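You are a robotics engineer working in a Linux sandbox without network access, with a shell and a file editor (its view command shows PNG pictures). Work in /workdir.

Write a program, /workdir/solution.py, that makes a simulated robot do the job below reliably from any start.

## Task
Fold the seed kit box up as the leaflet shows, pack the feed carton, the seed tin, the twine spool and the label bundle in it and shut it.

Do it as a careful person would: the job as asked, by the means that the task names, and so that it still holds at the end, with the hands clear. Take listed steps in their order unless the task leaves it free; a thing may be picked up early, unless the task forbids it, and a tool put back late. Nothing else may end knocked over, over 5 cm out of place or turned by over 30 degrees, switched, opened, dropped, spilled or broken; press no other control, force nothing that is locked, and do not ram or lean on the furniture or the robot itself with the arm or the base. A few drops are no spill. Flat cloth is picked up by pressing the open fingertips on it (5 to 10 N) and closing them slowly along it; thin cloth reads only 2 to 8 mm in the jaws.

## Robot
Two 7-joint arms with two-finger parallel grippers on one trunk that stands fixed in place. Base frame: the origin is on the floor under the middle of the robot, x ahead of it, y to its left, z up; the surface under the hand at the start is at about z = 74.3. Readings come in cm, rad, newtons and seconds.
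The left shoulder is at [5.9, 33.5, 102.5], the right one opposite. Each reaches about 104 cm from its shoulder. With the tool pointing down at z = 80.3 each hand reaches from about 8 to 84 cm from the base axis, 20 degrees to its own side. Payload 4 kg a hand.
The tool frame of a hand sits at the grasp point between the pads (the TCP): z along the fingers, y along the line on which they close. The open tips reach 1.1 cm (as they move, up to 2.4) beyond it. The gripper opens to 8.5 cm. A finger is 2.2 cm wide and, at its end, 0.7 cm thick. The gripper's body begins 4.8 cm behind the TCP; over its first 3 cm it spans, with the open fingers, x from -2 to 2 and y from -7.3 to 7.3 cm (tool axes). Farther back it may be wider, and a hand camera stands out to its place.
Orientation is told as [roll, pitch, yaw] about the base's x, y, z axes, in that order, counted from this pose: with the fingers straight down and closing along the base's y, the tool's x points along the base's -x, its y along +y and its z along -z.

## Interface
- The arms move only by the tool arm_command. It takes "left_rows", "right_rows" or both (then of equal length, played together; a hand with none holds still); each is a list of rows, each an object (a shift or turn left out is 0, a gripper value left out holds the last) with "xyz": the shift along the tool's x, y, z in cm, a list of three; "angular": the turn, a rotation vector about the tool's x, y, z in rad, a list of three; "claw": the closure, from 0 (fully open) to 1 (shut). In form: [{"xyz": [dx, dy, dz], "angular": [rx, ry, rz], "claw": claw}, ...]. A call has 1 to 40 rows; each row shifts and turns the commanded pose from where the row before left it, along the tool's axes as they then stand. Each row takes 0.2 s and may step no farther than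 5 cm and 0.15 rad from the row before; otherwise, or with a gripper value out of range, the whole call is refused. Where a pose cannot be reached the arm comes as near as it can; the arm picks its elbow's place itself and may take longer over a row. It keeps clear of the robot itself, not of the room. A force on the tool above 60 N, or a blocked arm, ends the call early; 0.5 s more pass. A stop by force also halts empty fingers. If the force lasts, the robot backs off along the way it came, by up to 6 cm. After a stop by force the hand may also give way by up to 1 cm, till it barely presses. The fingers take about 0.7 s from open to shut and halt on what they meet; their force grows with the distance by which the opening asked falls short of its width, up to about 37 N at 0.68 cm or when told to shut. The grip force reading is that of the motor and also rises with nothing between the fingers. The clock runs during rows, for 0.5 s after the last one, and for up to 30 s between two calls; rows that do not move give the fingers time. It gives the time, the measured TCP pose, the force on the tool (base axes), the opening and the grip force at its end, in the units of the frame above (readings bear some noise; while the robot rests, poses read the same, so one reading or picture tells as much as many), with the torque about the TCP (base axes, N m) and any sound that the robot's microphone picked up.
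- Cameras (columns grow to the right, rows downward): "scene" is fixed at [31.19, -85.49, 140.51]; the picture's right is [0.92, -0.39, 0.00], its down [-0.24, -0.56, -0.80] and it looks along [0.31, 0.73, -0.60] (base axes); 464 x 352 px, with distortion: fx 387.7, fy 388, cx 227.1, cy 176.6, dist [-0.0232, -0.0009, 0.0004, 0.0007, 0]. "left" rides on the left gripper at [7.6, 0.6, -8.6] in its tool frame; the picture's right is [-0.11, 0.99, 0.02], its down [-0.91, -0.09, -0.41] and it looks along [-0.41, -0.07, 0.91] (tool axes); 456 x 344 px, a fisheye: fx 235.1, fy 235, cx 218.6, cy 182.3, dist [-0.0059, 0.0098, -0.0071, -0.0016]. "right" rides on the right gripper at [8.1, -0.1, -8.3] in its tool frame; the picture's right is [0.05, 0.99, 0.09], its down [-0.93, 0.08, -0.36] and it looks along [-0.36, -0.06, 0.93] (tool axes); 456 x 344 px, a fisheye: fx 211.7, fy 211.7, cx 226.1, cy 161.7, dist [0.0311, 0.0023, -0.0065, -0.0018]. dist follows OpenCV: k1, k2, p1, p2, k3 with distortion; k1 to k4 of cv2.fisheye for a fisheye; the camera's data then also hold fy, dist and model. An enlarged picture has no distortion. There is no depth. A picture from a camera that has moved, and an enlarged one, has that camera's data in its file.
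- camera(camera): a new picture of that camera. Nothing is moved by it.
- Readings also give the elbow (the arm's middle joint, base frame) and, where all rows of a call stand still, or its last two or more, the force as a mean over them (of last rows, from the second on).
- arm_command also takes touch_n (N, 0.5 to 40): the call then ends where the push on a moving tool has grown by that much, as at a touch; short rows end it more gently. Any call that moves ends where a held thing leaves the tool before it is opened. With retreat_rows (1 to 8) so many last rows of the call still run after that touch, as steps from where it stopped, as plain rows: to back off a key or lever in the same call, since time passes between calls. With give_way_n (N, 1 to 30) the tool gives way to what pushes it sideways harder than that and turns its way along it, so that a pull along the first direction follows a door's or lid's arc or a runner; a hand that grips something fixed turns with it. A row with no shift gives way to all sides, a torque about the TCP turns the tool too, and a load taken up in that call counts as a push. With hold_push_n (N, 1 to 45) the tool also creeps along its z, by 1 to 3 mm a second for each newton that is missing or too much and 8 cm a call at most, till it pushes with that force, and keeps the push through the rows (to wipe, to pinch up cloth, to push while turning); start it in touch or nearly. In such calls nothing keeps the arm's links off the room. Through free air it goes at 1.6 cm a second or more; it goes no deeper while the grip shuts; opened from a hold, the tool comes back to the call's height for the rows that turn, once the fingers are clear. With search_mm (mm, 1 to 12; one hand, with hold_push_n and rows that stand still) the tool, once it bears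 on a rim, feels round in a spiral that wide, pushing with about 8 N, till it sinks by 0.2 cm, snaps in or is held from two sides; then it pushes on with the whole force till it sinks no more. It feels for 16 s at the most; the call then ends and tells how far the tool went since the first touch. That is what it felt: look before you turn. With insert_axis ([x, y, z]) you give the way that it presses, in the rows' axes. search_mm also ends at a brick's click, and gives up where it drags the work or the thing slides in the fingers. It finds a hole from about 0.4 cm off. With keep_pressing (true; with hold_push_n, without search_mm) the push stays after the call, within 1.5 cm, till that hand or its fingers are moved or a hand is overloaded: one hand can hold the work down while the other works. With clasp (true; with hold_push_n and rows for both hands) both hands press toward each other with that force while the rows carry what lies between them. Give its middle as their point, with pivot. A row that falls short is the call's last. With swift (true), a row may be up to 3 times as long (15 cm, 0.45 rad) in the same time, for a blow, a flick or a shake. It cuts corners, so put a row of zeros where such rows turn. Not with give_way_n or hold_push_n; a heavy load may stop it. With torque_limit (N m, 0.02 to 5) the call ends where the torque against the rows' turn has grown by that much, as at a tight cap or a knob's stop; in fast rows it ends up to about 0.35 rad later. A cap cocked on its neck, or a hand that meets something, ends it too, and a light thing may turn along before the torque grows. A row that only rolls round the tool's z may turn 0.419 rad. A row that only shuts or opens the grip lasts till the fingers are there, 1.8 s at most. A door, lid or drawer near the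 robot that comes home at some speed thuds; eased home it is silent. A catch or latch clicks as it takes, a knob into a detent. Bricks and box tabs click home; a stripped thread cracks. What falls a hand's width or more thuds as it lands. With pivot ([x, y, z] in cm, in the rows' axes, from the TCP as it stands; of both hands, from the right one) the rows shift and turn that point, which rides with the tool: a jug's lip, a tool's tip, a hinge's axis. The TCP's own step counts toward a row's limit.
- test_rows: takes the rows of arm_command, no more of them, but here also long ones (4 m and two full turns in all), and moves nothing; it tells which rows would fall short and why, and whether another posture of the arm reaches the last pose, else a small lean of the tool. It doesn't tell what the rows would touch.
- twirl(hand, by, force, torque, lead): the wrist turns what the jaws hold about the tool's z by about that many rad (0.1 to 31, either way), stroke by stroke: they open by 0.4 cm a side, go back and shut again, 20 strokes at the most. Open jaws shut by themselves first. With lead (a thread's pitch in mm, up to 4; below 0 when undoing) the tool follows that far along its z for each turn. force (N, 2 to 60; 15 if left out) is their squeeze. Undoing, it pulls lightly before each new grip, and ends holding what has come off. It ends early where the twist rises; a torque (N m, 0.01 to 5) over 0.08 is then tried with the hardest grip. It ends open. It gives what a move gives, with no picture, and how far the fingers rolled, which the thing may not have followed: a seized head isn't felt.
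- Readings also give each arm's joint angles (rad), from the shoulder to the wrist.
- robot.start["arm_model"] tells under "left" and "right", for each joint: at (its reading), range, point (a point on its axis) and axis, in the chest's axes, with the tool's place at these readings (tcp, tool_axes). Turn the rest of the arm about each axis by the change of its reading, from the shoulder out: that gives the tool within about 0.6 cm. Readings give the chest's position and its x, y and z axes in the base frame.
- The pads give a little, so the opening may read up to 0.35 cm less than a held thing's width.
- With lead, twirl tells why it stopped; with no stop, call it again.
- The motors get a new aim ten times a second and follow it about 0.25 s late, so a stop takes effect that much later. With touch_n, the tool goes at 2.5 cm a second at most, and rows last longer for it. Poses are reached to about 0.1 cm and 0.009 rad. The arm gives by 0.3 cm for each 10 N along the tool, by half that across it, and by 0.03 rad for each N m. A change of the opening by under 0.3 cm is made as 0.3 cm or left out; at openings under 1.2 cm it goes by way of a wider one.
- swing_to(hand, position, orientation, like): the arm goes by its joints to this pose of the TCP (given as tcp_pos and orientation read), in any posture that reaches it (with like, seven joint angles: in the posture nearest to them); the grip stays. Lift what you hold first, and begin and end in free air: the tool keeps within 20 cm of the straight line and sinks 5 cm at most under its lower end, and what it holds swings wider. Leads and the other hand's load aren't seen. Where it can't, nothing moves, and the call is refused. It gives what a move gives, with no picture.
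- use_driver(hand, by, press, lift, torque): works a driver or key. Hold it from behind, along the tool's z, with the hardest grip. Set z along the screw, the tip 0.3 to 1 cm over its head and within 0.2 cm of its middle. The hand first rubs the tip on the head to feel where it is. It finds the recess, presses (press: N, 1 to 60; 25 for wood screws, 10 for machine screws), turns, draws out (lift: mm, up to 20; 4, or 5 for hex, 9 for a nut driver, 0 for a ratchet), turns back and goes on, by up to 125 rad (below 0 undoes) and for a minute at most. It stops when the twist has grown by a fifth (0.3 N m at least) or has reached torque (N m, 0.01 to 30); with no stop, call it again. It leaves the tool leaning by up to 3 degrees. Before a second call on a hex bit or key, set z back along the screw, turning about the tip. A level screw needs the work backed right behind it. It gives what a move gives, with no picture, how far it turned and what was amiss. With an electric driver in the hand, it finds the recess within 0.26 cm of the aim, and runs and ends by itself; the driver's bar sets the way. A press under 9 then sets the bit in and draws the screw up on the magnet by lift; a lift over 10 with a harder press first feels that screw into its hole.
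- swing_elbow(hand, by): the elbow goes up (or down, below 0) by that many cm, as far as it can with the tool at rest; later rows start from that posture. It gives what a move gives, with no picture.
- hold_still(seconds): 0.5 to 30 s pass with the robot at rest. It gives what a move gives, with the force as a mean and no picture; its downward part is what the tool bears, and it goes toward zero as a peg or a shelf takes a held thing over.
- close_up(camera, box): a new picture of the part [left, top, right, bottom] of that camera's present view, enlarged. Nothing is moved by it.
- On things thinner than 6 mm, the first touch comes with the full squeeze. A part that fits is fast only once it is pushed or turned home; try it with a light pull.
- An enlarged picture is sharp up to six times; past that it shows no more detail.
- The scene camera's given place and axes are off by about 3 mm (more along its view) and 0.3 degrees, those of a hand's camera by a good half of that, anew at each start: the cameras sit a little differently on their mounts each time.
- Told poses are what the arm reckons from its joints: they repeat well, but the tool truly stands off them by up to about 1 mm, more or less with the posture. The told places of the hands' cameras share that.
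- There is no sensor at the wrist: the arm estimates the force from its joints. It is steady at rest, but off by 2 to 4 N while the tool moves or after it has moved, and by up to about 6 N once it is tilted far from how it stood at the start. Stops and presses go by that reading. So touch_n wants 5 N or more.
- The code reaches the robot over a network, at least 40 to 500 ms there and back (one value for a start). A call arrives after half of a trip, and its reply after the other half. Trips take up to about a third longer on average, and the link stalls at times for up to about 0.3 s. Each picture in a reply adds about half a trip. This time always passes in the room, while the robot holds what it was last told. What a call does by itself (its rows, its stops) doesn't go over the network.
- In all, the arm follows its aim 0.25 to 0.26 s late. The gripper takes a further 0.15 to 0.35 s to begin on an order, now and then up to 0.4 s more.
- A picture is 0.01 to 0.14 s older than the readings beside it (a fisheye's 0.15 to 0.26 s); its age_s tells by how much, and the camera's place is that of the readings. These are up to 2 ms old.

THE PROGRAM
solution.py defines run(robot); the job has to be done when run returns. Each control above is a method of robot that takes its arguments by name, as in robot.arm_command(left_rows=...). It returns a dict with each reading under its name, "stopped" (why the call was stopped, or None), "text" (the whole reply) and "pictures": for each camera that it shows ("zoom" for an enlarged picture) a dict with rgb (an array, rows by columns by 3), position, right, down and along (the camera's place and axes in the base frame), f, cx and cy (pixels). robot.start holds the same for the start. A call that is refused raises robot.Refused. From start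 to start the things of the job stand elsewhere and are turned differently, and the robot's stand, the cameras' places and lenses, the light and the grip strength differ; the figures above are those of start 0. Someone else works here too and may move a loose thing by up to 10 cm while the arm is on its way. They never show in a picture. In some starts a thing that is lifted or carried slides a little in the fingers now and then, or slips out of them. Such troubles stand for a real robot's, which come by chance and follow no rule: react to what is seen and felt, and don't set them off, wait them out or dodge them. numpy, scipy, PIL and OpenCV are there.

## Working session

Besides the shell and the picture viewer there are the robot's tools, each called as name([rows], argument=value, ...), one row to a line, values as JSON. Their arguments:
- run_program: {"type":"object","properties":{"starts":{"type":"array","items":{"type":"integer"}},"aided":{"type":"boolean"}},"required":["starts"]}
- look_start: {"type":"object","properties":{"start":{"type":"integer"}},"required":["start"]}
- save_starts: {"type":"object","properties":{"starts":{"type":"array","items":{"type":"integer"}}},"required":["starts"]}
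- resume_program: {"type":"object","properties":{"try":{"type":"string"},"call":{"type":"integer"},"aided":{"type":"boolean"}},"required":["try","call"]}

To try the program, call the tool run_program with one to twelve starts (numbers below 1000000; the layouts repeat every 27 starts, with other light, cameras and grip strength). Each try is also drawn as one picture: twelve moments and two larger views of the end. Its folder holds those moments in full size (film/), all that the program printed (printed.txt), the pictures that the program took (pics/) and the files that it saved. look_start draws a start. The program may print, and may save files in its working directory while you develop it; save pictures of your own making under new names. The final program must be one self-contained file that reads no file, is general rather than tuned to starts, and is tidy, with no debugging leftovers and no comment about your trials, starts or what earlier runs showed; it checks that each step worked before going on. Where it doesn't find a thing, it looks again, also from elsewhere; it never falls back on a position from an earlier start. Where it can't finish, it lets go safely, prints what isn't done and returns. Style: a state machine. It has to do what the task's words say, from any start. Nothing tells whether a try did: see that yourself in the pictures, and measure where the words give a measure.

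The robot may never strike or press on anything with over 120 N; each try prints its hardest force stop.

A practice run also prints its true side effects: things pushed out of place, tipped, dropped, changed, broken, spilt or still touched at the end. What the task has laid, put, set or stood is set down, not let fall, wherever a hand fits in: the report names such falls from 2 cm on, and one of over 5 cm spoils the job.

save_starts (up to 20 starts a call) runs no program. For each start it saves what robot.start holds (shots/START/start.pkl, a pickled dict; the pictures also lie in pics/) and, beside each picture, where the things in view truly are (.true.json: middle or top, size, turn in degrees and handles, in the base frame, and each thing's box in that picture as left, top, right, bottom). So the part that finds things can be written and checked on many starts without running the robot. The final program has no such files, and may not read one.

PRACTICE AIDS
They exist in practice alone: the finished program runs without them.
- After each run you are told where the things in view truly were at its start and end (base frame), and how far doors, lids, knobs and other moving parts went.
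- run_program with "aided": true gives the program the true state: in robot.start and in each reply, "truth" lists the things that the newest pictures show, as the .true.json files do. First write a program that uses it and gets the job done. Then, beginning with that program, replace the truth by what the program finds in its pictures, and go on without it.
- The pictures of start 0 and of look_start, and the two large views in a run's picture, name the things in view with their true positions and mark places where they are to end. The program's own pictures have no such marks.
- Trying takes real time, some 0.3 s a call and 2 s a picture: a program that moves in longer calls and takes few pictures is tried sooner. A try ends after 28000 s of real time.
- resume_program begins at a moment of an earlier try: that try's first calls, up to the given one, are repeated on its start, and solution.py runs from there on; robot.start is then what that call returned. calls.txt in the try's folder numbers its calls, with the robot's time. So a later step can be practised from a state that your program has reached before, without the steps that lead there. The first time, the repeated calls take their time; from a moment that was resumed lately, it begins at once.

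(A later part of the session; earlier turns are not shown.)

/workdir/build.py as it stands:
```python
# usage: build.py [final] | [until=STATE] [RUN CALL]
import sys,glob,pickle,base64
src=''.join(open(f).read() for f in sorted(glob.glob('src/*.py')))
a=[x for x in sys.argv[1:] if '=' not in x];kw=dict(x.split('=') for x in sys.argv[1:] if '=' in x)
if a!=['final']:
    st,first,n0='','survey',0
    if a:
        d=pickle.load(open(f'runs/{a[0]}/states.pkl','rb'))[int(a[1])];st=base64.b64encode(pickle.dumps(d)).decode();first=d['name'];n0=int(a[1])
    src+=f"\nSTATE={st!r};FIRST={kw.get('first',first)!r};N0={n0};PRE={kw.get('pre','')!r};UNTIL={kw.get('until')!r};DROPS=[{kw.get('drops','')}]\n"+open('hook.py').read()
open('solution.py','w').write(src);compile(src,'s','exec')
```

run_program(starts=[15,28,34,46,1897,5], aided=true)

```text
start 15: the program ran to its end; ended at 426 s after 158 calls; force stops 0; side effects: none; picture: runs/070_start15/film.png
truly, at the start (base frame, cm): seed kit box middle [61.4, 1.1, 73.5], turned -173.0 degrees; feed carton middle [51.7, 41.1, 74.4], turned 5.0 degrees; seed kit box inside top [61.4, 0.9, 73.7], turned -173.0 degrees; seed tin middle [72.9, -38.9, 74.3], turned 15.0 degrees; twine spool middle [53.7, 48.1, 74.4], turned -175.0 degrees; label bundle middle [49.6, -43.0, 74.3], turned 38.0 degrees; seed kit box inner wall middle [59.5, 17.8, 73.5], turned to -0.0 degrees (shut 90.0, open 0.0); seed kit box right front ear middle [48.0, 10.4, 73.5], turned to -0.0 degrees (shut 90.0, open 0.0); seed kit box wall top middle [59.8, 14.8, 73.5], turned to -0.0 degrees (shut 90.0, open 0.0); seed kit box front wall middle [60.2, 11.9, 73.5], turned to -0.0 degrees (shut 90.0, open 0.0); seed kit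 box right lid wing middle [52.7, -21.5, 73.5], turned to 0.0 degrees (shut 90.0, open 0.0); seed kit box right back ear middle [50.4, -11.0, 73.5], turned to 0.0 degrees (shut 90.0, open 0.0); seed kit box lid middle [63.8, -19.9, 73.5], turned to 0.0 degrees (shut 90.0, open 0.0); seed kit box back wall middle [62.6, -9.6, 73.5], turned to -0.0 degrees (shut 90.0, open 0.0); seed kit box right side middle [49.2, -0.3, 73.5], turned to 0.0 degrees (shut 90.0, open 0.0); seed kit box lid flap middle [64.9, -29.7, 73.5], turned to 0.0 degrees (shut 90.0, open 0.0)
truly, at the end (base frame, cm): seed kit box middle [51.2, 2.4, 73.6], turned 179.0 degrees; feed carton middle [51.7, 41.1, 74.4], turned 5.0 degrees; seed kit box inside top [51.2, 2.2, 73.7], turned 179.0 degrees; seed tin middle [72.9, -38.9, 74.3], turned 15.0 degrees; twine spool middle [53.7, 48.1, 74.4], turned -175.0 degrees; label bundle middle [49.6, -43.0, 74.3], turned 38.0 degrees; seed kit box wall top middle [51.3, 10.2, 78.9], turned to 87.8 degrees (shut 90.0, open 0.0); seed kit box inner wall middle [51.3, 9.8, 76.3], turned to 91.4 degrees (shut 90.0, open 0.0); seed kit box front wall middle [51.3, 10.6, 76.2], turned to 89.5 degrees (shut 90.0, open 0.0); seed kit box left front ear middle [58.1, 10.1, 76.2], turned to 89.6 degrees (shut 90.0, open 0.0); seed kit box right side middle [41.5, 2.5, 76.2], turned to 89.1 degrees (shut 90.0, open 0.0); seed kit box left side middle [60.9, 2.2, 76.2], turned to 89.1 degrees (shut 90.0, open 0.0); seed kit box lid middle [51.0, -18.8, 73.6], turned to 0.0 degrees (shut 90.0, open 0.0); seed kit box lid flap middle [50.8, -28.6, 73.6], turned to 0.5 degrees (shut 90.0, open 0.0); seed kit box right back ear middle [44.4, -5.4, 76.2], turned to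 89.5 degrees (shut 90.0, open 0.0); seed kit box left back ear middle [57.9, -5.6, 76.2], turned to 89.1 degrees (shut 90.0, open 0.0)
truly, parts that move: seed kit box inner wall turns from 90 (shut) to 0 (open) degrees: -0 at the start, -0 to 109 on the way, 91.4 at the end; seed kit box right front ear turns from 90 (shut) to 0 (open) degrees: -0 at the start, -0.5 to 140.3 on the way, 89.6 at the end; seed kit box wall top turns from 90 (shut) to 0 (open) degrees: -0 at the start, -0 to 98.3 on the way, 87.8 at the end; seed kit box front wall turns from 90 (shut) to 0 (open) degrees: -0 at the start, -0.1 to 90.6 on the way, 89.5 at the end; seed kit box right lid wing turns from 90 (shut) to 0 (open) degrees: 0 at the start, -0.1 to 0 on the way, -0.1 at the end; seed kit box right back ear turns from 90 (shut) to 0 (open) degrees: 0 at the start, 0 to 152.4 on the way, 89.5 at the end; seed kit box lid turns from 90 (shut) to 0 (open) degrees: 0 at the start, 0 to 0.1 on the way, 0 at the end; seed kit box back wall turns from 90 (shut) to 0 (open) degrees: -0 at the start, -1.5 to 10 on the way, -0 at the end
box [51.14  2.45 73.44] 89.25304959875726 edge [-0.03 40.2 ] feed c [38.7 -0.1  1. ] seed t [-41.1 -22.3   0.9] twine  [45.7 -2.   1. ] label  [-45.5   0.9   0.9]

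start 28: the program ran to its end; ended at 565 s after 199 calls; force stops 0; side effects: none; picture: runs/070_start28/film.png
truly, at the start (base frame, cm): seed kit box middle [56.3, 8.7, 74.5], turned -173.0 degrees; feed carton middle [58.1, 37.9, 75.3], turned 33.0 degrees; seed kit box inside top [56.4, 8.5, 74.6], turned -173.0 degrees; seed tin middle [61.1, -38.5, 75.3], turned -33.0 degrees; twine spool middle [45.7, 38.2, 75.4], turned -115.0 degrees; label bundle middle [44.4, -30.8, 75.2], turned -94.0 degrees; seed kit box right lid wing middle [47.6, -13.9, 74.5], turned to 0.0 degrees (shut 90.0, open 0.0); seed kit box lid middle [58.8, -12.3, 74.5], turned to 0.0 degrees (shut 90.0, open 0.0); seed kit box lid flap middle [59.9, -22.1, 74.5], turned to 0.0 degrees (shut 90.0, open 0.0); seed kit box inner wall middle [54.4, 25.3, 74.5], turned to -0.0 degrees (shut 90.0, open 0.0); seed kit box wall top middle [54.8, 22.4, 74.5], turned to -0.0 degrees (shut 90.0, open 0.0); seed kit box front wall middle [55.1, 19.5, 74.5], turned to -0.0 degrees (shut 90.0, open 0.0); seed kit box right front ear middle [42.9, 18.0, 74.5], turned to -0.0 degrees (shut 90.0, open 0.0); seed kit box right back ear middle [45.3, -3.4, 74.5], turned to 0.0 degrees (shut 90.0, open 0.0); seed kit box back wall middle [57.6, -2.1, 74.5], turned to -0.0 degrees (shut 90.0, open 0.0); seed kit box left lid wing middle [70.0, -11.3, 74.5], turned to 0.0 degrees (shut 90.0, open 0.0)
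truly, at the end (base frame, cm): seed kit box middle [49.3, 2.0, 74.5], turned 180.0 degrees; feed carton middle [58.1, 37.9, 75.3], turned 33.0 degrees; seed kit box inside top [49.3, 1.9, 74.6], turned 180.0 degrees; seed tin middle [61.1, -38.5, 75.3], turned -33.0 degrees; twine spool middle [45.7, 38.2, 75.4], turned -115.0 degrees; label bundle middle [44.7, -39.6, 75.2], turned -94.0 degrees; seed kit box wall top middle [49.4, 9.9, 79.8], turned to 87.5 degrees (shut 90.0, open 0.0); seed kit box inner wall middle [49.4, 9.5, 77.2], turned to 91.7 degrees (shut 90.0, open 0.0); seed kit box front wall middle [49.4, 10.2, 77.2], turned to 89.5 degrees (shut 90.0, open 0.0); seed kit box left front ear middle [56.1, 9.8, 77.2], turned to 89.6 degrees (shut 90.0, open 0.0); seed kit box right side middle [39.6, 2.1, 77.2], turned to 89.1 degrees (shut 90.0, open 0.0); seed kit box left side middle [59.0, 2.0, 77.2], turned to 89.1 degrees (shut 90.0, open 0.0); seed kit box lid middle [49.3, -19.1, 74.5], turned to 0.0 degrees (shut 90.0, open 0.0); seed kit box lid flap middle [49.2, -29.0, 74.5], turned to 0.0 degrees (shut 90.0, open 0.0); seed kit box right back ear middle [42.5, -5.8, 77.2], turned to 89.5 degrees (shut 90.0, open 0.0); seed kit box left back ear middle [56.1, -5.9, 77.2], turned to 89.0 degrees (shut 90.0, open 0.0)
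truly, parts that move: seed kit box right lid wing turns from 90 (shut) to 0 (open) degrees: 0 at the start, 0 to 1.4 on the way, 1.3 at the end; seed kit box lid turns from 90 (shut) to 0 (open) degrees: 0 at the start, 0 to 0 on the way, 0 at the end; seed kit box lid flap turns from 90 (shut) to 0 (open) degrees: 0 at the start, 0 to 0 on the way, 0 at the end; seed kit box inner wall turns from 90 (shut) to 0 (open) degrees: -0 at the start, -0 to 108.6 on the way, 91.7 at the end; seed kit box wall top turns from 90 (shut) to 0 (open) degrees: -0 at the start, -0.2 to 96.8 on the way, 87.5 at the end; seed kit box front wall turns from 90 (shut) to 0 (open) degrees: -0 at the start, -1.9 to 90.5 on the way, 89.5 at the end; seed kit box right front ear turns from 90 (shut) to 0 (open) degrees: -0 at the start, -1 to 140.5 on the way, 89.6 at the end; seed kit box right back ear turns from 90 (shut) to 0 (open) degrees: 0 at the start, 0 to 152.2 on the way, 89.5 at the end
  TEXT 73 fold_near_side:1190 stopped in row 4 (right hand): the held thing left the tool; the commanded pose is now the measured one
135-150 roll_front_wall err [-0.32 -0.02] 0.3 t0 q0.93 Ls82 Rs79 Lfe90 Rfe90 Lbe89 Rbe90 Rw1
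Trying to roll the front wall over the ears: the fingers do not hold the card.
box [49.33  2.03 74.38] 89.86136652325155 edge [ 0.06 33.  ] feed c [35.9 -8.7  0.9] seed t [-40.5 -11.9   0.9] twine  [36.2  3.7  1. ] label  [-41.6   4.5   0.8]

start 34: the program ran to its end; ended at 466 s after 181 calls; force stops 0; side effects: none; picture: runs/070_start34/film.png
truly, at the start (base frame, cm): seed kit box middle [51.8, -6.9, 73.6], turned 20.0 degrees; feed carton middle [70.8, -41.9, 74.5], turned -141.0 degrees; seed kit box inside top [51.7, -6.7, 73.8], turned 20.0 degrees; seed tin middle [41.6, -32.0, 74.5], turned 163.0 degrees; twine spool middle [49.4, 34.9, 74.5], turned 5.0 degrees; label bundle middle [66.7, 26.6, 74.3], turned -37.0 degrees; seed kit box lid middle [44.6, 12.9, 73.6], turned to -0.0 degrees (shut 90.0, open 0.0); seed kit box back wall middle [48.1, 3.3, 73.6], turned to -0.0 degrees (shut 90.0, open 0.0); seed kit box left lid wing middle [33.9, 9.4, 73.6], turned to 0.0 degrees (shut 90.0, open 0.0); seed kit box lid flap middle [41.2, 22.2, 73.6], turned to 0.0 degrees (shut 90.0, open 0.0); seed kit box right lid wing middle [55.0, 17.1, 73.6], turned to 0.0 degrees (shut 90.0, open 0.0); seed kit box left front ear middle [43.9, -21.2, 73.6], turned to -0.0 degrees (shut 90.0, open 0.0); seed kit box left back ear middle [36.6, -1.0, 73.6], turned to 0.0 degrees (shut 90.0, open 0.0); seed kit box right back ear middle [59.7, 7.4, 73.6], turned to 0.0 degrees (shut 90.0, open 0.0); seed kit box inner wall middle [57.5, -22.6, 73.6], turned to -0.0 degrees (shut 90.0, open 0.0); seed kit box wall top middle [56.5, -19.9, 73.6], turned to -0.0 degrees (shut 90.0, open 0.0)
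truly, at the end (base frame, cm): seed kit box middle [49.4, -1.9, 73.6], turned 0.0 degrees; feed carton middle [70.8, -41.9, 74.5], turned -141.0 degrees; seed kit box inside top [49.4, -1.8, 73.8], turned 0.0 degrees; seed tin middle [41.6, -32.0, 74.5], turned 163.0 degrees; twine spool middle [49.5, 36.3, 74.5], turned 5.0 degrees; label bundle middle [69.6, 29.2, 74.3], turned -37.0 degrees; seed kit box wall top middle [49.4, -9.8, 78.9], turned to 88.9 degrees (shut 90.0, open 0.0); seed kit box front wall middle [49.4, -10.1, 76.3], turned to 89.5 degrees (shut 90.0, open 0.0); seed kit box inner wall middle [49.4, -9.4, 76.3], turned to 90.3 degrees (shut 90.0, open 0.0); seed kit box left front ear middle [42.6, -9.8, 76.3], turned to 89.6 degrees (shut 90.0, open 0.0); seed kit box right front ear middle [56.2, -9.8, 76.3], turned to 89.6 degrees (shut 90.0, open 0.0); seed kit box left side middle [39.7, -2.0, 76.3], turned to 89.2 degrees (shut 90.0, open 0.0); seed kit box right side middle [59.1, -1.9, 76.3], turned to 89.2 degrees (shut 90.0, open 0.0); seed kit box lid middle [49.3, 19.2, 73.6], turned to 0.0 degrees (shut 90.0, open 0.0); seed kit box lid flap middle [49.2, 29.0, 73.6], turned to 0.1 degrees (shut 90.0, open 0.0); seed kit box left back ear middle [42.6, 5.9, 76.3], turned to 89.4 degrees (shut 90.0, open 0.0)
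truly, parts that move: seed kit box lid turns from 90 (shut) to 0 (open) degrees: -0 at the start, -0 to 0.1 on the way, 0 at the end; seed kit box back wall turns from 90 (shut) to 0 (open) degrees: -0 at the start, -2 to 10.1 on the way, -0 at the end; seed kit box left lid wing turns from 90 (shut) to 0 (open) degrees: 0 at the start, -0.1 to 0.8 on the way, 0.7 at the end; seed kit box lid flap turns from 90 (shut) to 0 (open) degrees: 0 at the start, 0 to 0.1 on the way, 0.1 at the end; seed kit box right lid wing turns from 90 (shut) to 0 (open) degrees: 0 at the start, 0 to 0 on the way, 0 at the end; seed kit box left front ear turns from 90 (shut) to 0 (open) degrees: -0 at the start, -1.8 to 140.8 on the way, 89.6 at the end; seed kit box left back ear turns from 90 (shut) to 0 (open) degrees: 0 at the start, -1 to 152.2 on the way, 89.4 at the end; seed kit box right back ear turns from 90 (shut) to 0 (open) degrees: 0 at the start, -6.8 to 151.8 on the way, 89.2 at the end
  TEXT 84 fold_near_side:1190 stopped in row 4 (left hand): the held thing left the tool; the commanded pose is now the measured one
box [49.26 -2.11 73.47] -89.78775624330831 edge [ 0.  36.8] feed c [ 39.9 -21.4   1. ] seed t [29.9  7.8  1. ] twine  [-38.4  -0.4   1. ] label  [-31.2 -20.5   0.8]

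start 46: the program ran to its end; ended at 592 s after 197 calls; force stops 0; side effects: none; picture: runs/070_start46/film.png
truly, at the start (base frame, cm): seed kit box middle [44.9, 9.8, 74.3], turned -158.0 degrees; feed carton middle [71.5, -19.7, 75.2], turned -141.0 degrees; seed kit box inside top [44.9, 9.6, 74.4], turned -158.0 degrees; seed tin middle [50.9, 39.5, 75.1], turned 141.0 degrees; twine spool middle [68.6, 36.3, 75.1], turned -26.0 degrees; label bundle middle [48.1, -35.1, 75.0], turned -97.0 degrees; seed kit box left front ear middle [52.3, 24.4, 74.3], turned to -0.0 degrees (shut 90.0, open 0.0); seed kit box lid flap middle [56.4, -18.9, 74.3], turned to 0.0 degrees (shut 90.0, open 0.0); seed kit box lid middle [52.8, -9.8, 74.3], turned to 0.0 degrees (shut 90.0, open 0.0); seed kit box right lid wing middle [42.5, -14.3, 74.3], turned to 0.0 degrees (shut 90.0, open 0.0); seed kit box inner wall middle [38.6, 25.3, 74.3], turned to -0.0 degrees (shut 90.0, open 0.0); seed kit box wall top middle [39.7, 22.6, 74.3], turned to -0.0 degrees (shut 90.0, open 0.0); red coleus nursery pot middle [58.5, 58.0, 80.2], turned 102.0 degrees; seed kit box front wall middle [40.8, 19.8, 74.3], turned to -0.0 degrees (shut 90.0, open 0.0); seed kit box left lid wing middle [63.3, -5.9, 74.3], turned to 0.0 degrees (shut 90.0, open 0.0); seed kit box back wall middle [48.9, -0.3, 74.3], turned to -0.0 degrees (shut 90.0, open 0.0)
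truly, at the end (base frame, cm): seed kit box middle [49.3, 2.6, 74.3], turned -180.0 degrees; feed carton middle [71.5, -19.7, 75.2], turned -141.0 degrees; seed kit box inside top [49.3, 2.4, 74.4], turned -180.0 degrees; seed tin middle [50.9, 39.5, 75.1], turned 141.0 degrees; twine spool middle [68.6, 36.3, 75.1], turned -26.0 degrees; label bundle middle [48.1, -39.2, 75.0], turned -97.0 degrees; seed kit box wall top middle [49.3, 10.4, 79.6], turned to 88.3 degrees (shut 90.0, open 0.0); seed kit box inner wall middle [49.3, 10.1, 77.0], turned to 91.0 degrees (shut 90.0, open 0.0); seed kit box front wall middle [49.3, 10.8, 76.9], turned to 89.5 degrees (shut 90.0, open 0.0); seed kit box left front ear middle [56.1, 10.5, 77.0], turned to 89.6 degrees (shut 90.0, open 0.0); seed kit box right side middle [39.6, 2.6, 76.9], turned to 89.2 degrees (shut 90.0, open 0.0); seed kit box left side middle [59.0, 2.6, 76.9], turned to 89.2 degrees (shut 90.0, open 0.0); seed kit box lid middle [49.4, -18.5, 74.3], turned to 0.0 degrees (shut 90.0, open 0.0); seed kit box lid flap middle [49.4, -28.4, 74.3], turned to 0.0 degrees (shut 90.0, open 0.0); seed kit box right back ear middle [42.6, -5.2, 77.0], turned to 90.4 degrees (shut 90.0, open 0.0); seed kit box left back ear middle [56.1, -5.2, 77.0], turned to 89.4 degrees (shut 90.0, open 0.0)
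truly, parts that move: seed kit box left front ear turns from 90 (shut) to 0 (open) degrees: -0 at the start, -12.1 to 139.9 on the way, 89.6 at the end; seed kit box lid flap turns from 90 (shut) to 0 (open) degrees: 0 at the start, 0 to 0 on the way, 0 at the end; seed kit box lid turns from 90 (shut) to 0 (open) degrees: 0 at the start, 0 to 0.1 on the way, 0 at the end; seed kit box right lid wing turns from 90 (shut) to 0 (open) degrees: 0 at the start, 0 to 1.4 on the way, 1.3 at the end; seed kit box inner wall turns from 90 (shut) to 0 (open) degrees: -0 at the start, -0 to 108.7 on the way, 91 at the end; seed kit box wall top turns from 90 (shut) to 0 (open) degrees: -0 at the start, -0 to 98.3 on the way, 88.3 at the end; seed kit box front wall turns from 90 (shut) to 0 (open) degrees: -0 at the start, -0 to 90.6 on the way, 89.5 at the end; seed kit box left lid wing turns from 90 (shut) to 0 (open) degrees: 0 at the start, 0 to 0 on the way, 0 at the end
32-46 slide err [ 0.01 -0.15] -0.3 t0 q0.95 
Trying to draw the blank to the table's edge: the blank has not come along.
box [49.26  2.62 74.13] 90.21702315484767 edge [-0.02 31.2 ] feed c [-22.4 -22.2   1.1] seed t [36.9 -1.8  1. ] twine  [ 33.6 -19.5   1. ] label  [-41.8   1.3   0.9]

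start 1897: the program ran to its end; ended at 524 s after 180 calls; force stops 0; side effects: none; picture: runs/070_start1897/film.png
truly, at the start (base frame, cm): seed kit box middle [51.8, -6.9, 73.6], turned 20.0 degrees; feed carton middle [70.8, -41.9, 74.5], turned -141.0 degrees; seed kit box inside top [51.7, -6.7, 73.8], turned 20.0 degrees; seed tin middle [41.6, -32.0, 74.5], turned 163.0 degrees; twine spool middle [49.4, 34.9, 74.5], turned 5.0 degrees; label bundle middle [66.7, 26.6, 74.3], turned -37.0 degrees; seed kit box left front ear middle [43.9, -21.2, 73.6], turned to -0.0 degrees (shut 90.0, open 0.0); seed kit box wall top middle [56.5, -19.9, 73.6], turned to -0.0 degrees (shut 90.0, open 0.0); seed kit box front wall middle [55.5, -17.1, 73.6], turned to -0.0 degrees (shut 90.0, open 0.0); seed kit box inner wall middle [57.5, -22.6, 73.6], turned to -0.0 degrees (shut 90.0, open 0.0); seed kit box right lid wing middle [55.0, 17.1, 73.6], turned to 0.0 degrees (shut 90.0, open 0.0); seed kit box left side middle [40.2, -11.1, 73.6], turned to 0.0 degrees (shut 90.0, open 0.0); seed kit box lid middle [44.6, 12.9, 73.6], turned to -0.0 degrees (shut 90.0, open 0.0); seed kit box right back ear middle [59.7, 7.4, 73.6], turned to 0.0 degrees (shut 90.0, open 0.0); seed kit box back wall middle [48.1, 3.3, 73.6], turned to -0.0 degrees (shut 90.0, open 0.0); seed kit box lid flap middle [41.2, 22.2, 73.6], turned to 0.0 degrees (shut 90.0, open 0.0)
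truly, at the end (base frame, cm): seed kit box middle [49.5, -2.9, 73.6], turned 0.0 degrees; feed carton middle [70.8, -41.9, 74.5], turned -141.0 degrees; seed kit box inside top [49.5, -2.7, 73.8], turned 0.0 degrees; seed tin middle [41.6, -32.0, 74.5], turned 163.0 degrees; twine spool middle [49.2, 36.4, 74.5], turned 5.0 degrees; label bundle middle [69.7, 29.2, 74.3], turned -37.0 degrees; seed kit box wall top middle [49.5, -10.7, 78.9], turned to 89.0 degrees (shut 90.0, open 0.0); seed kit box front wall middle [49.5, -11.1, 76.3], turned to 89.5 degrees (shut 90.0, open 0.0); seed kit box inner wall middle [49.5, -10.4, 76.3], turned to 90.3 degrees (shut 90.0, open 0.0); seed kit box left front ear middle [42.8, -10.7, 76.3], turned to 89.6 degrees (shut 90.0, open 0.0); seed kit box right front ear middle [56.3, -10.7, 76.3], turned to 89.6 degrees (shut 90.0, open 0.0); seed kit box left side middle [39.9, -2.9, 76.3], turned to 89.2 degrees (shut 90.0, open 0.0); seed kit box right side middle [59.2, -2.9, 76.3], turned to 89.2 degrees (shut 90.0, open 0.0); seed kit box lid middle [49.6, 18.2, 73.6], turned to 0.0 degrees (shut 90.0, open 0.0); seed kit box lid flap middle [49.6, 28.1, 73.6], turned to 0.6 degrees (shut 90.0, open 0.0); seed kit box left back ear middle [42.8, 5.0, 76.3], turned to 89.5 degrees (shut 90.0, open 0.0)
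truly, parts that move: seed kit box left front ear turns from 90 (shut) to 0 (open) degrees: -0 at the start, -0.6 to 141.2 on the way, 89.6 at the end; seed kit box wall top turns from 90 (shut) to 0 (open) degrees: -0 at the start, -0 to 98 on the way, 89 at the end; seed kit box front wall turns from 90 (shut) to 0 (open) degrees: -0 at the start, -0 to 90.6 on the way, 89.5 at the end; seed kit box inner wall turns from 90 (shut) to 0 (open) degrees: -0 at the start, -0 to 108.3 on the way, 90.3 at the end; seed kit box right lid wing turns from 90 (shut) to 0 (open) degrees: 0 at the start, 0 to 1.1 on the way, 1.1 at the end; seed kit box left side turns from 90 (shut) to 0 (open) degrees: 0 at the start, -6.7 to 133.3 on the way, 89.2 at the end; seed kit box lid turns from 90 (shut) to 0 (open) degrees: -0 at the start, -0.1 to 5.9 on the way, 0 at the end; seed kit box right back ear turns from 90 (shut) to 0 (open) degrees: 0 at the start, -20.7 to 152.2 on the way, 89.7 at the end
box [49.49 -2.96 73.42] -89.80201912398692 edge [ 0.  36.7] feed c [ 39.  -21.2   1.1] seed t [29.   8.   1.1] twine  [-39.4   0.2   1.1] label  [-32.1 -20.3   0.9]

start 5: the program ran to its end; ended at 458 s after 171 calls; force stops 0; side effects: none; picture: runs/070_start5/film.png
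truly, at the start (base frame, cm): seed kit box middle [41.1, 0.3, 74.9], turned 166.0 degrees; feed carton middle [62.7, -40.5, 75.9], turned 142.0 degrees; seed kit box inside top [41.0, 0.2, 75.1], turned 166.0 degrees; seed tin middle [67.9, 22.8, 75.8], turned 131.0 degrees; twine spool middle [44.6, 38.9, 75.8], turned 125.0 degrees; label bundle middle [44.1, -34.9, 75.6], turned 47.0 degrees; seed kit box left lid wing middle [46.9, -23.2, 74.9], turned to 0.0 degrees (shut 90.0, open 0.0); seed kit box left back ear middle [50.5, -13.1, 74.9], turned to 0.0 degrees (shut 90.0, open 0.0); seed kit box lid middle [36.0, -20.2, 74.9], turned to 0.0 degrees (shut 90.0, open 0.0); seed kit box lid flap middle [33.7, -29.7, 74.9], turned to 0.0 degrees (shut 90.0, open 0.0); seed kit box back wall middle [38.5, -10.2, 74.9], turned to -0.0 degrees (shut 90.0, open 0.0); seed kit box wall top middle [44.4, 13.7, 74.9], turned to -0.0 degrees (shut 90.0, open 0.0); seed kit box inner wall middle [45.1, 16.6, 74.9], turned to -0.0 degrees (shut 90.0, open 0.0); seed kit box front wall middle [43.7, 10.8, 74.9], turned to -0.0 degrees (shut 90.0, open 0.0); seed kit box left side middle [53.0, -2.6, 74.9], turned to 0.0 degrees (shut 90.0, open 0.0); seed kit box right lid wing middle [25.0, -17.8, 74.9], turned to 0.0 degrees (shut 90.0, open 0.0)
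truly, at the end (base frame, cm): seed kit box middle [49.6, 2.3, 75.0], turned -180.0 degrees; feed carton middle [62.7, -40.5, 75.9], turned 142.0 degrees; seed kit box inside top [49.6, 2.2, 75.1], turned -180.0 degrees; seed tin middle [67.9, 22.8, 75.8], turned 131.0 degrees; twine spool middle [44.6, 38.9, 75.8], turned 125.0 degrees; label bundle middle [48.5, -39.1, 75.6], turned 46.0 degrees; seed kit box wall top middle [49.5, 10.2, 80.3], turned to 88.0 degrees (shut 90.0, open 0.0); seed kit box inner wall middle [49.5, 9.8, 77.7], turned to 91.3 degrees (shut 90.0, open 0.0); seed kit box front wall middle [49.5, 10.5, 77.6], turned to 89.5 degrees (shut 90.0, open 0.0); seed kit box left front ear middle [56.3, 10.2, 77.6], turned to 89.6 degrees (shut 90.0, open 0.0); seed kit box right side middle [39.9, 2.3, 77.6], turned to 89.1 degrees (shut 90.0, open 0.0); seed kit box left side middle [59.3, 2.4, 77.6], turned to 89.1 degrees (shut 90.0, open 0.0); seed kit box lid middle [49.7, -18.8, 74.9], turned to 0.0 degrees (shut 90.0, open 0.0); seed kit box lid flap middle [49.7, -28.6, 75.0], turned to 0.1 degrees (shut 90.0, open 0.0); seed kit box right back ear middle [42.9, -5.5, 77.6], turned to 89.7 degrees (shut 90.0, open 0.0); seed kit box left back ear middle [56.4, -5.5, 77.6], turned to 89.3 degrees (shut 90.0, open 0.0)
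truly, parts that move: seed kit box left lid wing turns from 90 (shut) to 0 (open) degrees: 0 at the start, 0 to 0.1 on the way, 0.1 at the end; seed kit box left back ear turns from 90 (shut) to 0 (open) degrees: 0 at the start, -12.3 to 151.6 on the way, 89.3 at the end; seed kit box lid turns from 90 (shut) to 0 (open) degrees: 0 at the start, -0.1 to 0.1 on the way, 0 at the end; seed kit box lid flap turns from 90 (shut) to 0 (open) degrees: 0 at the start, 0 to 0.1 on the way, 0.1 at the end; seed kit box back wall turns from 90 (shut) to 0 (open) degrees: -0 at the start, -2 to 10 on the way, -0 at the end; seed kit box wall top turns from 90 (shut) to 0 (open) degrees: -0 at the start, -0 to 98.1 on the way, 88 at the end; seed kit box inner wall turns from 90 (shut) to 0 (open) degrees: -0 at the start, -0 to 108.8 on the way, 91.3 at the end; seed kit box front wall turns from 90 (shut) to 0 (open) degrees: -0 at the start, -0 to 90.6 on the way, 89.5 at the end
  TEXT 73 fold_near_side:1190 stopped in row 4 (right hand): the held thing left the tool; the commanded pose is now the measured one
  TEXT 150 roll_front_wall:1259 stopped in row 6 (right hand): the held thing left the tool; the commanded pose is now the measured one
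box [49.53  2.32 74.84] 90.38350829548565 edge [-0.08 25.5 ] feed c [-42.9 -12.9   1.1] seed t [ 20.4 -18.5   1. ] twine  [36.6  4.7  1. ] label  [-41.4   1.3   0.8]
```

```bash
cd /workdir && cat d.sh; grep '^==' runs/070_start28/detail.txt | cut -c1-140; bash d.sh 070_start28 135 152
```

```text
# usage: d.sh RUN FROM TO [sed-extra]
awk -v a=$2 -v b=$3 '$1>=a && $1<=b && $1!="=="' runs/$1/detail.txt | cut -d'|' -f1 | sed -E "s/ arm_ [a-z_]*//; s/  */ /g; s/\[ /[/g; $4"
== 0-15 survey err [0.07 0.11] 0.5 t0 q0.97 
== 15-32 make_room err [0.06 0.04] 0.4 t0 q0.97 
== 32-46 slide err [ 0.02 -0.05] 0.1 t0 q0.97 
== 46-64 fold_far_side err [0.02 0.06] 0.0 t0 q0.98 Ls82 Rs1 Lfe-1 Lbe-1
== 64-89 fold_near_side err [ 0.06 -0.06] -0.5 t0 q0.91 Ls82 Rs79 Lfe-1 Rfe-1 Lbe-1 Rbe1 F1 Rw1
== 89-112 fold_front_ears err [ 0.05 -0.01] -0.0 t0 q0.92 Ls82 Rs79 Lfe83 Rfe83 Lbe-1 Rbe1 F1 Rw1
== 112-135 fold_back_ears err [ 0.08 -0.02] 0.3 t0 q0.93 Ls83 Rs79 Lfe83 Rfe83 Lbe90 Rbe90 F1 Rw1
== 135-150 roll_front_wall err [-0.32 -0.02] 0.3 t0 q0.93 Ls82 Rs79 Lfe90 Rfe90 Lbe89 Rbe90 Rw1
== 164-190 roll_front_wall err [ 0.01 -0.01] 0.1 t0 q1.00 Ls88 Rs88 Lfe90 Rfe90 Lbe89 Rbe90 F90 T75 I104 Rw1
== 190-199 latch err [-0.03  0.03] 0.1 t0 q1.00 Ls89 Rs89 Lfe90 Rfe90 Lbe89 Rbe90 F90 T88 I92 Rw1
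135 swin fold_back_ears:1231 l [9. -0.1 22. ] F[0 1 0] w8.47 g0 r [-22.1 0.1 24. ] F[-1 0 0] w8.52 g0 err [-0.05 0.09] -0.0 t0 Ls83 Rs79 Lfe83 Rfe83 Lbe90 Rbe90 F1 Rw1 
136 swin roll_front_wall:1244 l [23.5 9. 27.2] F[0 0 0] w8.47 g0 r [-21.9 -0.2 24. ] F[-1 0 0] w8.52 g0 err [0.08 -0.02] 0.3 t0 Ls83 Rs79 Lfe83 Rfe83 Lbe90 Rbe90 F1 Rw1 
137 swin roll_front_wall:1244 l [23.5 9. 27.2] F[0 0 1] w8.47 g0 r [-28.6 8.7 27.3] F[0 1 0] w8.52 g0 err [0.08 -0.02] 0.3 t0 Ls83 Rs79 Lfe83 Rfe83 Lbe90 Rbe90 F1 Rw1 
138:1245 l [22. -0. 4.] F[-1 1 1] w0.0 g24 r [-2.1 10.2 2.8] F[2 1 1] w4.25 g0 err [0.08 -0.02] 0.3 t0 Ls83 Rs79 Lfe83 Rfe83 Lbe90 Rbe90 F1 Rw1 
139:1247 l [22.1 -0.1 4. ] F[-1 2 1] w0.0 g24 r [-2.1 10.2 2.8] F[1 1 2] w0.29 g26 err [0.08 0.08] 0.3 t0 Ls83 Rs80 Lfe83 Rfe83 Lbe90 Rbe90 F1 Rw1 
140:1248 l [22. -0.1 4. ] F[-1 1 1] w0.0 g24 r [-3. 9.7 4.5] F[1 0 1] w0.29 g27 err [-0.52 0.08] 0.3 t4 Ls83 Rs90 Lfe83 Rfe83 Lbe89 Rbe90 B2 Rw1 
141:1249 l [18.8 -3. 1.5] F[1 1 1] w0.0 g22 r [-3. 9.7 4.4] F[1 0 1] w0.29 g27 err [-0.52 0.08] 0.3 t3 Ls83 Rs90 Lfe83 Rfe83 Lbe89 Rbe90 F-2 B2 Rw1 
142:1251 l [18.8 -3. 1.6] F[0 0 1] w0.0 g24 r [-2.2 9.6 3.6] F[-9 5 29] w0.31 g27 err [0.08 -0.02] 0.3 t0 Ls83 Rs90 Lfe82 Rfe83 Lbe89 Rbe90 Rw1 
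143:1252 l [4.4 -2.9 9.2] F[0 1 0] w0.0 g24 r [-2.1 9.5 3.6] F[-7 4 28] w0.29 g26 err [0.18 -0.02] 0.3 t0 Ls82 Rs90 Lfe82 Rfe83 Lbe89 Rbe90 Rw1 
144:1252 l [3.9 -2.9 3. ] F[0 0 1] w0.0 g23 r [-2.1 9.5 3.6] F[-7 4 28] w0.29 g27 err [0.28 -0.02] 0.3 t0 Ls82 Rs90 Lfe82 Rfe83 Lbe89 Rbe90 Rw1 
145:1253 l [3.9 -2.9 3. ] F[0 1 1] w0.0 g23 r [-2.1 9.5 3.6] F[0 1 1] w2.47 g0 err [0.18 -0.12] 0.3 t0 Ls82 Rs79 Lfe82 Rfe83 Lbe89 Rbe90 Rw1 
146:1253 l [3.9 -2.9 3. ] F[0 0 1] w0.0 g23 r [-5. 10.1 10.3] F[0 1 2] w2.47 g0 err [0.18 -0.12] 0.3 t0 Ls82 Rs79 Lfe82 Rfe83 Lbe89 Rbe90 Rw1 
147:1254 l [3.9 -2.9 3. ] F[0 -1 1] w0.0 g24 r [6.5 4.8 2. ] F[3 2 1] w5.47 g0 err [0.18 -0.12] 0.3 t0 Ls82 Rs79 Lfe82 Rfe83 Lbe89 Rbe90 Rw1 
148:1256 l [3.9 -2.9 3. ] F[0 -1 1] w0.0 g24 r [7.6 4.8 2.1] F[2 2 0] w0.29 g26 err [-0.22 -0.02] 0.3 t0 Ls82 Rs79 Lfe82 Rfe90 Lbe89 Rbe90 Rw1 
149:1258 l [7.1 -4.9 1.2] F[0 0 2] w4.63 g0 r [7.6 4.8 2.1] F[2 2 0] w0.29 g27 err [-0.22 -0.02] 0.3 t0 Ls82 Rs79 Lfe82 Rfe90 Lbe89 Rbe90 Rw1 
150:1259 l [7.6 -5. 1.1] F[0 0 1] w0.29 g27 r [7.5 4.8 2.1] F[1 1 0] w0.29 g27 err [-0.32 -0.02] 0.3 t0 Ls82 Rs79 Lfe90 Rfe90 Lbe89 Rbe90 Rw1 
151 l [7.6 -5. 1.1] F[0 -1 1] w0.29 g27 r [7.6 4.8 2. ] F[2 2 0] w2.81 g0 err [-0.32 -0.02] 0.3 t0 Ls82 Rs79 Lfe90 Rfe83 Lbe89 Rbe90 Rw1 
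152 l [7.6 -5. 1.1] F[0 -1 1] w0.29 g27 r [7.5 9.4 8.4] F[3 0 1] w2.81 g0 err [-0.32 -0.02] 0.3 t0 Ls82 Rs79 Lfe90 Rfe83 Lbe89 Rbe90 Rw1 
```

```bash
cd /workdir && for s in 15 34 46 1897 5; do echo "--- $s"; grep 'roll_front' runs/070_start$s/detail.txt | grep -v '^==' | cut -d'|' -f1 | sed -n '7,14p' | cut -c1-230; done
```

```text
--- 15
130 arm_ roll_front_wall:1251 l [19.  -3.1  1.6] F[ 4 -2  0] w0.0 g25 r [-2.2  9.6  3. ] F[-5  0 15] w0.32 g30 err [-0.16 -0.05] -0.2 t1 Ls83 Rs91 Lfe82 Rfe83 Lbe89 Rbe90 F11 T6 I5  
131 arm_ roll_front_wall:1252 l [ 4.7 -3.1  9.4] F[ 5 -2  2] w0.0 g25 r [-2.2  9.5  2.9] F[-2 -1 14] w0.32 g30 err [-0.16 -0.15] -1.2 t0 Ls82 Rs90 Lfe93 Rfe90 Lbe89 Rbe90 F91 T29 I13  
132 arm_ roll_front_wall:1252 l [ 3.7 -3.1  3.5] F[-1 -1  6] w0.0 g25 r [-2.1  9.5  2.9] F[-1 -1 14] w0.32 g29 err [-0.16 -0.15] -1.2 t0 Ls90 Rs90 Lfe92 Rfe90 Lbe89 Rbe90 F90 T98 I32  
133 arm_ roll_front_wall:1253 l [ 3.7 -3.1  3.5] F[-1  0  5] w0.0 g25 r [-2.1  9.5  2.9] F[ 0 -2  2] w2.49 g0 err [-0.16 -0.25] -1.2 t0 Ls90 Rs90 Lfe90 Rfe90 Lbe89 Rbe90 F90 T98 I33  
134 arm_ roll_front_wall:1253 l [ 3.7 -3.1  3.5] F[-1  0  5] w0.0 g25 r [-5.1 10.  10.4] F[-2 -1  0] w2.49 g0 err [-0.16 -0.25] -1.2 t0 Ls90 Rs90 Lfe90 Rfe90 Lbe89 Rbe90 F90 T98 I33  
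135 arm_ roll_front_wall:1254 l [ 3.7 -3.1  3.3] F[-1  0  3] w0.0 g24 r [6.4 4.8 2.1] F[-1 -1  3] w5.48 g0 err [-0.06 -0.25] -1.2 t0 Ls90 Rs90 Lfe90 Rfe90 Lbe89 Rbe90 F90 T98 I35  
136 arm_ roll_front_wall:1256 l [ 4.  -3.1  3.1] F[ 1 -1 -1] w0.0 g25 r [7.5 4.8 2.2] F[ 0 -1  6] w0.96 g35 err [-0.45 -0.46] -0.2 t0 Ls88 Rs88 Lfe90 Rfe90 Lbe89 Rbe90 F90 T71 I109  
137 arm_ roll_front_wall:1258 l [ 7.2 -5.   1.2] F[-1 -1  3] w4.61 g0 r [7.5 4.7 2.2] F[ 0 -2  7] w0.93 g35 err [-0.35 -0.65] -0.2 t0 Ls88 Rs88 Lfe90 Rfe90 Lbe89 Rbe90 F90 T72 I108  
--- 34
153 arm_ roll_front_wall:1251 l [-2.2  9.6  2.9] F[-4  2 13] w0.28 g37 r [19.1 -3.1  1.5] F[ 3 -1 -2] w0.0 g33 err [-0.11 -0.08] 0.7 t1 Ls91 Rs83 Lfe83 Rfe83 Lbe90 Rbe89 F10 T6 I5 Lw1  
154 arm_ roll_front_wall:1252 l [-2.2  9.5  2.9] F[ 0 -1 11] w0.33 g37 r [ 4.7 -3.   9.2] F[ 3 -2 -1] w0.0 g33 err [-0.21 -0.28] 1.7 t0 Ls89 Rs82 Lfe91 Rfe93 Lbe90 Rbe89 F91 T30 I13 Lw1  
155 arm_ roll_front_wall:1252 l [-2.2  9.5  2.9] F[-3 -1  9] w0.33 g37 r [ 3.7 -3.   3.2] F[-2  0  4] w0.0 g34 err [-0.11 -0.18] 0.7 t0 Ls90 Rs90 Lfe90 Rfe92 Lbe90 Rbe89 F90 T98 I38 Lw1  
156 arm_ roll_front_wall:1253 l [-2.1  9.5  2.9] F[ 0 -1 -1] w2.48 g0 r [ 3.7 -3.   3.2] F[-2  0  3] w0.0 g34 err [-0.01 -0.18] 0.7 t0 Ls90 Rs90 Lfe90 Rfe90 Lbe90 Rbe89 F90 T98 I38 Lw1  
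157 arm_ roll_front_wall:1253 l [-5.1 10.1 10.4] F[ 1  0 -2] w2.48 g0 r [ 3.7 -3.   3.2] F[-2  0  3] w0.0 g35 err [-0.01 -0.18] 0.7 t0 Ls90 Rs90 Lfe90 Rfe90 Lbe90 Rbe89 F90 T98 I38 Lw1  
158 arm_ roll_front_wall:1254 l [6.4 4.9 2. ] F[1 0 1] w5.47 g0 r [ 3.8 -2.9  3.1] F[-1  0  1] w0.0 g34 err [ 0.19 -0.18] 0.7 t0 Ls90 Rs90 Lfe90 Rfe90 Lbe90 Rbe89 F90 T98 I37 Lw1  
159 arm_ roll_front_wall:1256 l [7.5 4.8 2.1] F[ 1 -1  3] w0.93 g42 r [ 4.1 -3.   2.9] F[ 1 -1  0] w0.0 g34 err [-0.31 -0.49] -0.3 t0 Ls88 Rs88 Lfe90 Rfe90 Lbe89 Rbe89 F90 T72 I108 Lw1  
160 arm_ roll_front_wall:1258 l [7.5 4.8 2.1] F[2 0 3] w0.93 g43 r [ 7.3 -5.   1.1] F[-1 -2  1] w4.65 g0 err [-0.31 -0.49] -0.3 t0 Ls88 Rs88 Lfe90 Rfe90 Lbe89 Rbe89 F90 T72 I108 Lw1  
--- 46
169 arm_ roll_front_wall:1251 l [18.8 -3.   1.5] F[ 3  1 -3] w0.0 g16 r [-2.2  9.7  2.9] F[-3  0 10] w0.31 g21 err [-0.24  0.02] -1.1 t1 Ls84 Rs91 Lfe82 Rfe83 Lbe90 Rbe90 F11 T6 I5 Rw1  
170 arm_ roll_front_wall:1252 l [ 4.6 -3.1  9.3] F[3 3 0] w0.0 g16 r [-2.2  9.6  2.9] F[-3  0  9] w0.31 g21 err [-0.24 -0.08] -1.1 t0 Ls83 Rs90 Lfe93 Rfe90 Lbe90 Rbe90 F91 T30 I13 Rw1  
171 arm_ roll_front_wall:1252 l [ 3.5 -3.   3.5] F[-1  1  5] w0.0 g21 r [-2.2  9.6  2.9] F[-2  0 10] w0.31 g21 err [-0.24 -0.08] -1.1 t0 Ls90 Rs90 Lfe93 Rfe90 Lbe90 Rbe90 F90 T98 I32 Rw1  
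172 arm_ roll_front_wall:1253 l [ 3.5 -3.   3.4] F[-1  2  4] w0.0 g20 r [-2.2  9.6  2.9] F[ 3 -1 -2] w2.47 g0 err [-0.24 -0.08] -1.1 t0 Ls90 Rs90 Lfe90 Rfe90 Lbe90 Rbe90 F90 T98 I33 Rw1  
173 arm_ roll_front_wall:1253 l [ 3.5 -3.   3.4] F[0 1 4] w0.0 g20 r [-5.1 10.1 10.3] F[2 2 0] w2.47 g0 err [-0.24 -0.08] -1.1 t0 Ls90 Rs90 Lfe90 Rfe90 Lbe90 Rbe90 F90 T98 I34 Rw1  
174 arm_ roll_front_wall:1254 l [ 3.6 -3.   3.2] F[0 2 3] w0.0 g20 r [6.4 4.8 2.1] F[2 1 2] w5.51 g0 err [-0.14 -0.08] -1.1 t0 Ls90 Rs90 Lfe90 Rfe90 Lbe90 Rbe90 F90 T98 I36 Rw1  
175 arm_ roll_front_wall:1256 l [ 3.8 -3.   3. ] F[1 2 0] w0.0 g20 r [7.5 4.9 2.1] F[ 3 -1  3] w1.95 g26 err [ 0.06 -0.28] -1.1 t0 Ls89 Rs89 Lfe90 Rfe90 Lbe89 Rbe90 F89 T83 I83 Rw1  
176 arm_ roll_front_wall:1258 l [ 7.  -5.   1.2] F[-1  0  0] w4.55 g0 r [7.5 4.9 2.1] F[2 1 1] w0.91 g26 err [-0.34 -0.48] -0.1 t0 Ls88 Rs88 Lfe90 Rfe90 Lbe89 Rbe90 F90 T72 I109 Rw1  
--- 1897
152 arm_ roll_front_wall:1251 l [-2.1  9.6  3. ] F[-6  2 13] w0.28 g36 r [18.7 -2.9  1.4] F[0 0 0] w0.0 g31 err [-0.25 -0.19] 0.8 t1 Ls91 Rs84 Lfe84 Rfe82 Lbe90 Rbe90 F11 T6 I5 Lw1 Rw1  
153 arm_ roll_front_wall:1252 l [-2.   9.4  2.9] F[-2  0  8] w0.32 g36 r [ 4.5 -3.   9.3] F[3 2 2] w0.0 g31 err [-0.25 -0.49] 0.8 t0 Ls89 Rs82 Lfe92 Rfe93 Lbe90 Rbe90 F91 T32 I13 Lw1 Rw1  
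154 arm_ roll_front_wall:1252 l [-1.9  9.4  2.9] F[-1 -1 10] w0.32 g35 r [ 3.5 -3.   3.3] F[-2  0  6] w0.0 g29 err [-0.15 -0.39] 0.8 t0 Ls90 Rs90 Lfe90 Rfe92 Lbe90 Rbe90 F90 T98 I34 Lw1 Rw1  
155 arm_ roll_front_wall:1253 l [-1.9  9.3  2.9] F[-1  0 -2] w2.48 g0 r [ 3.5 -3.   3.3] F[-2  1  4] w0.0 g29 err [-0.15 -0.39] 0.8 t0 Ls90 Rs90 Lfe90 Rfe90 Lbe90 Rbe90 F90 T98 I35 Lw1 Rw1  
156 arm_ roll_front_wall:1253 l [-5.1 10.  10.4] F[ 0  0 -3] w2.48 g0 r [ 3.5 -3.   3.3] F[-3  1  4] w0.0 g29 err [-0.05 -0.39] 0.8 t0 Ls90 Rs90 Lfe90 Rfe90 Lbe90 Rbe90 F90 T98 I35 Lw1 Rw1  
157 arm_ roll_front_wall:1254 l [6.6 4.8 2.2] F[-1  1  3] w5.48 g0 r [ 3.6 -3.   3.2] F[-2  1  4] w0.0 g28 err [ 0.05 -0.49] 0.8 t0 Ls90 Rs90 Lfe90 Rfe90 Lbe90 Rbe90 F90 T98 I36 Lw1 Rw1  
158 arm_ roll_front_wall:1256 l [7.8 4.8 2.4] F[1 1 5] w1.72 g41 r [ 3.8 -3.   3. ] F[0 0 0] w0.0 g30 err [ 0.25 -0.69] 0.8 t0 Ls88 Rs89 Lfe90 Rfe90 Lbe90 Rbe90 F90 T77 I91 Lw1 Rw1  
159 arm_ roll_front_wall:1258 l [7.6 4.7 2.4] F[-1  0  6] w0.92 g41 r [ 7.  -4.9  1.1] F[-1 -1  2] w4.64 g0 err [-0.15 -0.89] -0.2 t0 Ls88 Rs88 Lfe90 Rfe90 Lbe90 Rbe90 F90 T72 I108 Lw1 Rw1  
--- 5
142 arm_ roll_front_wall:1251 l [18.8 -3.   1.4] F[ 2  0 -1] w0.0 g13 r [-2.1  9.6  2.9] F[-6  1 11] w0.32 g18 err [-0.06  0.  ] -0.1 t1 Ls84 Rs91 Lfe82 Rfe83 Lbe89 Rbe90 F11 T6 I5 Rw1  
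143 arm_ roll_front_wall:1252 l [ 4.5 -2.9  9.3] F[5 0 2] w0.0 g13 r [-2.1  9.5  2.9] F[-5  0 10] w0.32 g18 err [-0.16 -0.1 ] -1.1 t0 Ls82 Rs90 Lfe93 Rfe91 Lbe89 Rbe90 F91 T30 I13 Rw1  
144 arm_ roll_front_wall:1252 l [ 3.5 -2.9  3.4] F[-3  0  6] w0.0 g19 r [-2.1  9.5  2.9] F[-4  0 10] w0.32 g18 err [-0.16 -0.1 ] -1.1 t0 Ls90 Rs90 Lfe92 Rfe90 Lbe89 Rbe90 F90 T98 I34 Rw1  
145 arm_ roll_front_wall:1253 l [ 3.5 -2.9  3.4] F[-2  1  6] w0.0 g18 r [-2.1  9.5  2.9] F[-2 -1 -2] w2.5 g0 err [-0.16 -0.2 ] -1.1 t0 Ls90 Rs90 Lfe90 Rfe90 Lbe89 Rbe90 F90 T98 I34 Rw1  
146 arm_ roll_front_wall:1253 l [ 3.6 -2.9  3.3] F[-2  1  5] w0.0 g19 r [-5.  10.1 10.3] F[ 1 -1 -1] w2.5 g0 err [-0.16 -0.1 ] -1.1 t0 Ls90 Rs90 Lfe90 Rfe90 Lbe89 Rbe90 F90 T98 I34 Rw1  
147 arm_ roll_front_wall:1254 l [ 3.6 -2.9  3.2] F[-2  1  5] w0.0 g19 r [6.5 4.8 2. ] F[ 0 -2  0] w5.47 g0 err [-0.06 -0.1 ] -1.1 t0 Ls90 Rs90 Lfe90 Rfe90 Lbe89 Rbe90 F90 T98 I36 Rw1  
148 arm_ roll_front_wall:1256 l [ 3.8 -2.8  3. ] F[-1  1  0] w0.0 g19 r [7.5 4.8 2.2] F[-1 -1  2] w2.11 g21 err [ 0.24 -0.5 ] -1.1 t0 Ls89 Rs89 Lfe90 Rfe90 Lbe89 Rbe90 F89 T89 I74 Rw1  
149 arm_ roll_front_wall:1258 l [ 7.  -4.9  1.1] F[0 1 1] w4.64 g0 r [7.5 4.8 2.2] F[ 0 -1  4] w1.98 g18 err [ 0.14 -0.5 ] -1.1 t0 Ls89 Rs89 Lfe90 Rfe90 Lbe89 Rbe90 F89 T84 I80 Rw1  
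```

```bash
cd /workdir && python3 build.py final && mkdir -p bak/071 && cp solution.py bak/071/solution_final.py && cp -r src bak/071/ && wc -l solution.py && awk 'length>120' solution.py | wc -l && (python3 -m pyflakes solution.py 2>&1 | head) ; grep -nE 'open\(|pickle|truth|start [0-9]' solution.py; python3 -c "
for s in [4057,4322,4593,4865,5138,5412,5683,5954,6227,6499,6772,7046]: print(s,s%27,end='; ')"
```

```text
1423 solution.py
0
python3.13: No module named pyflakes
4057 7; 4322 2; 4593 3; 4865 5; 5138 8; 5412 12; 5683 13; 5954 14; 6227 17; 6499 19; 6772 22; 7046 26; 
```

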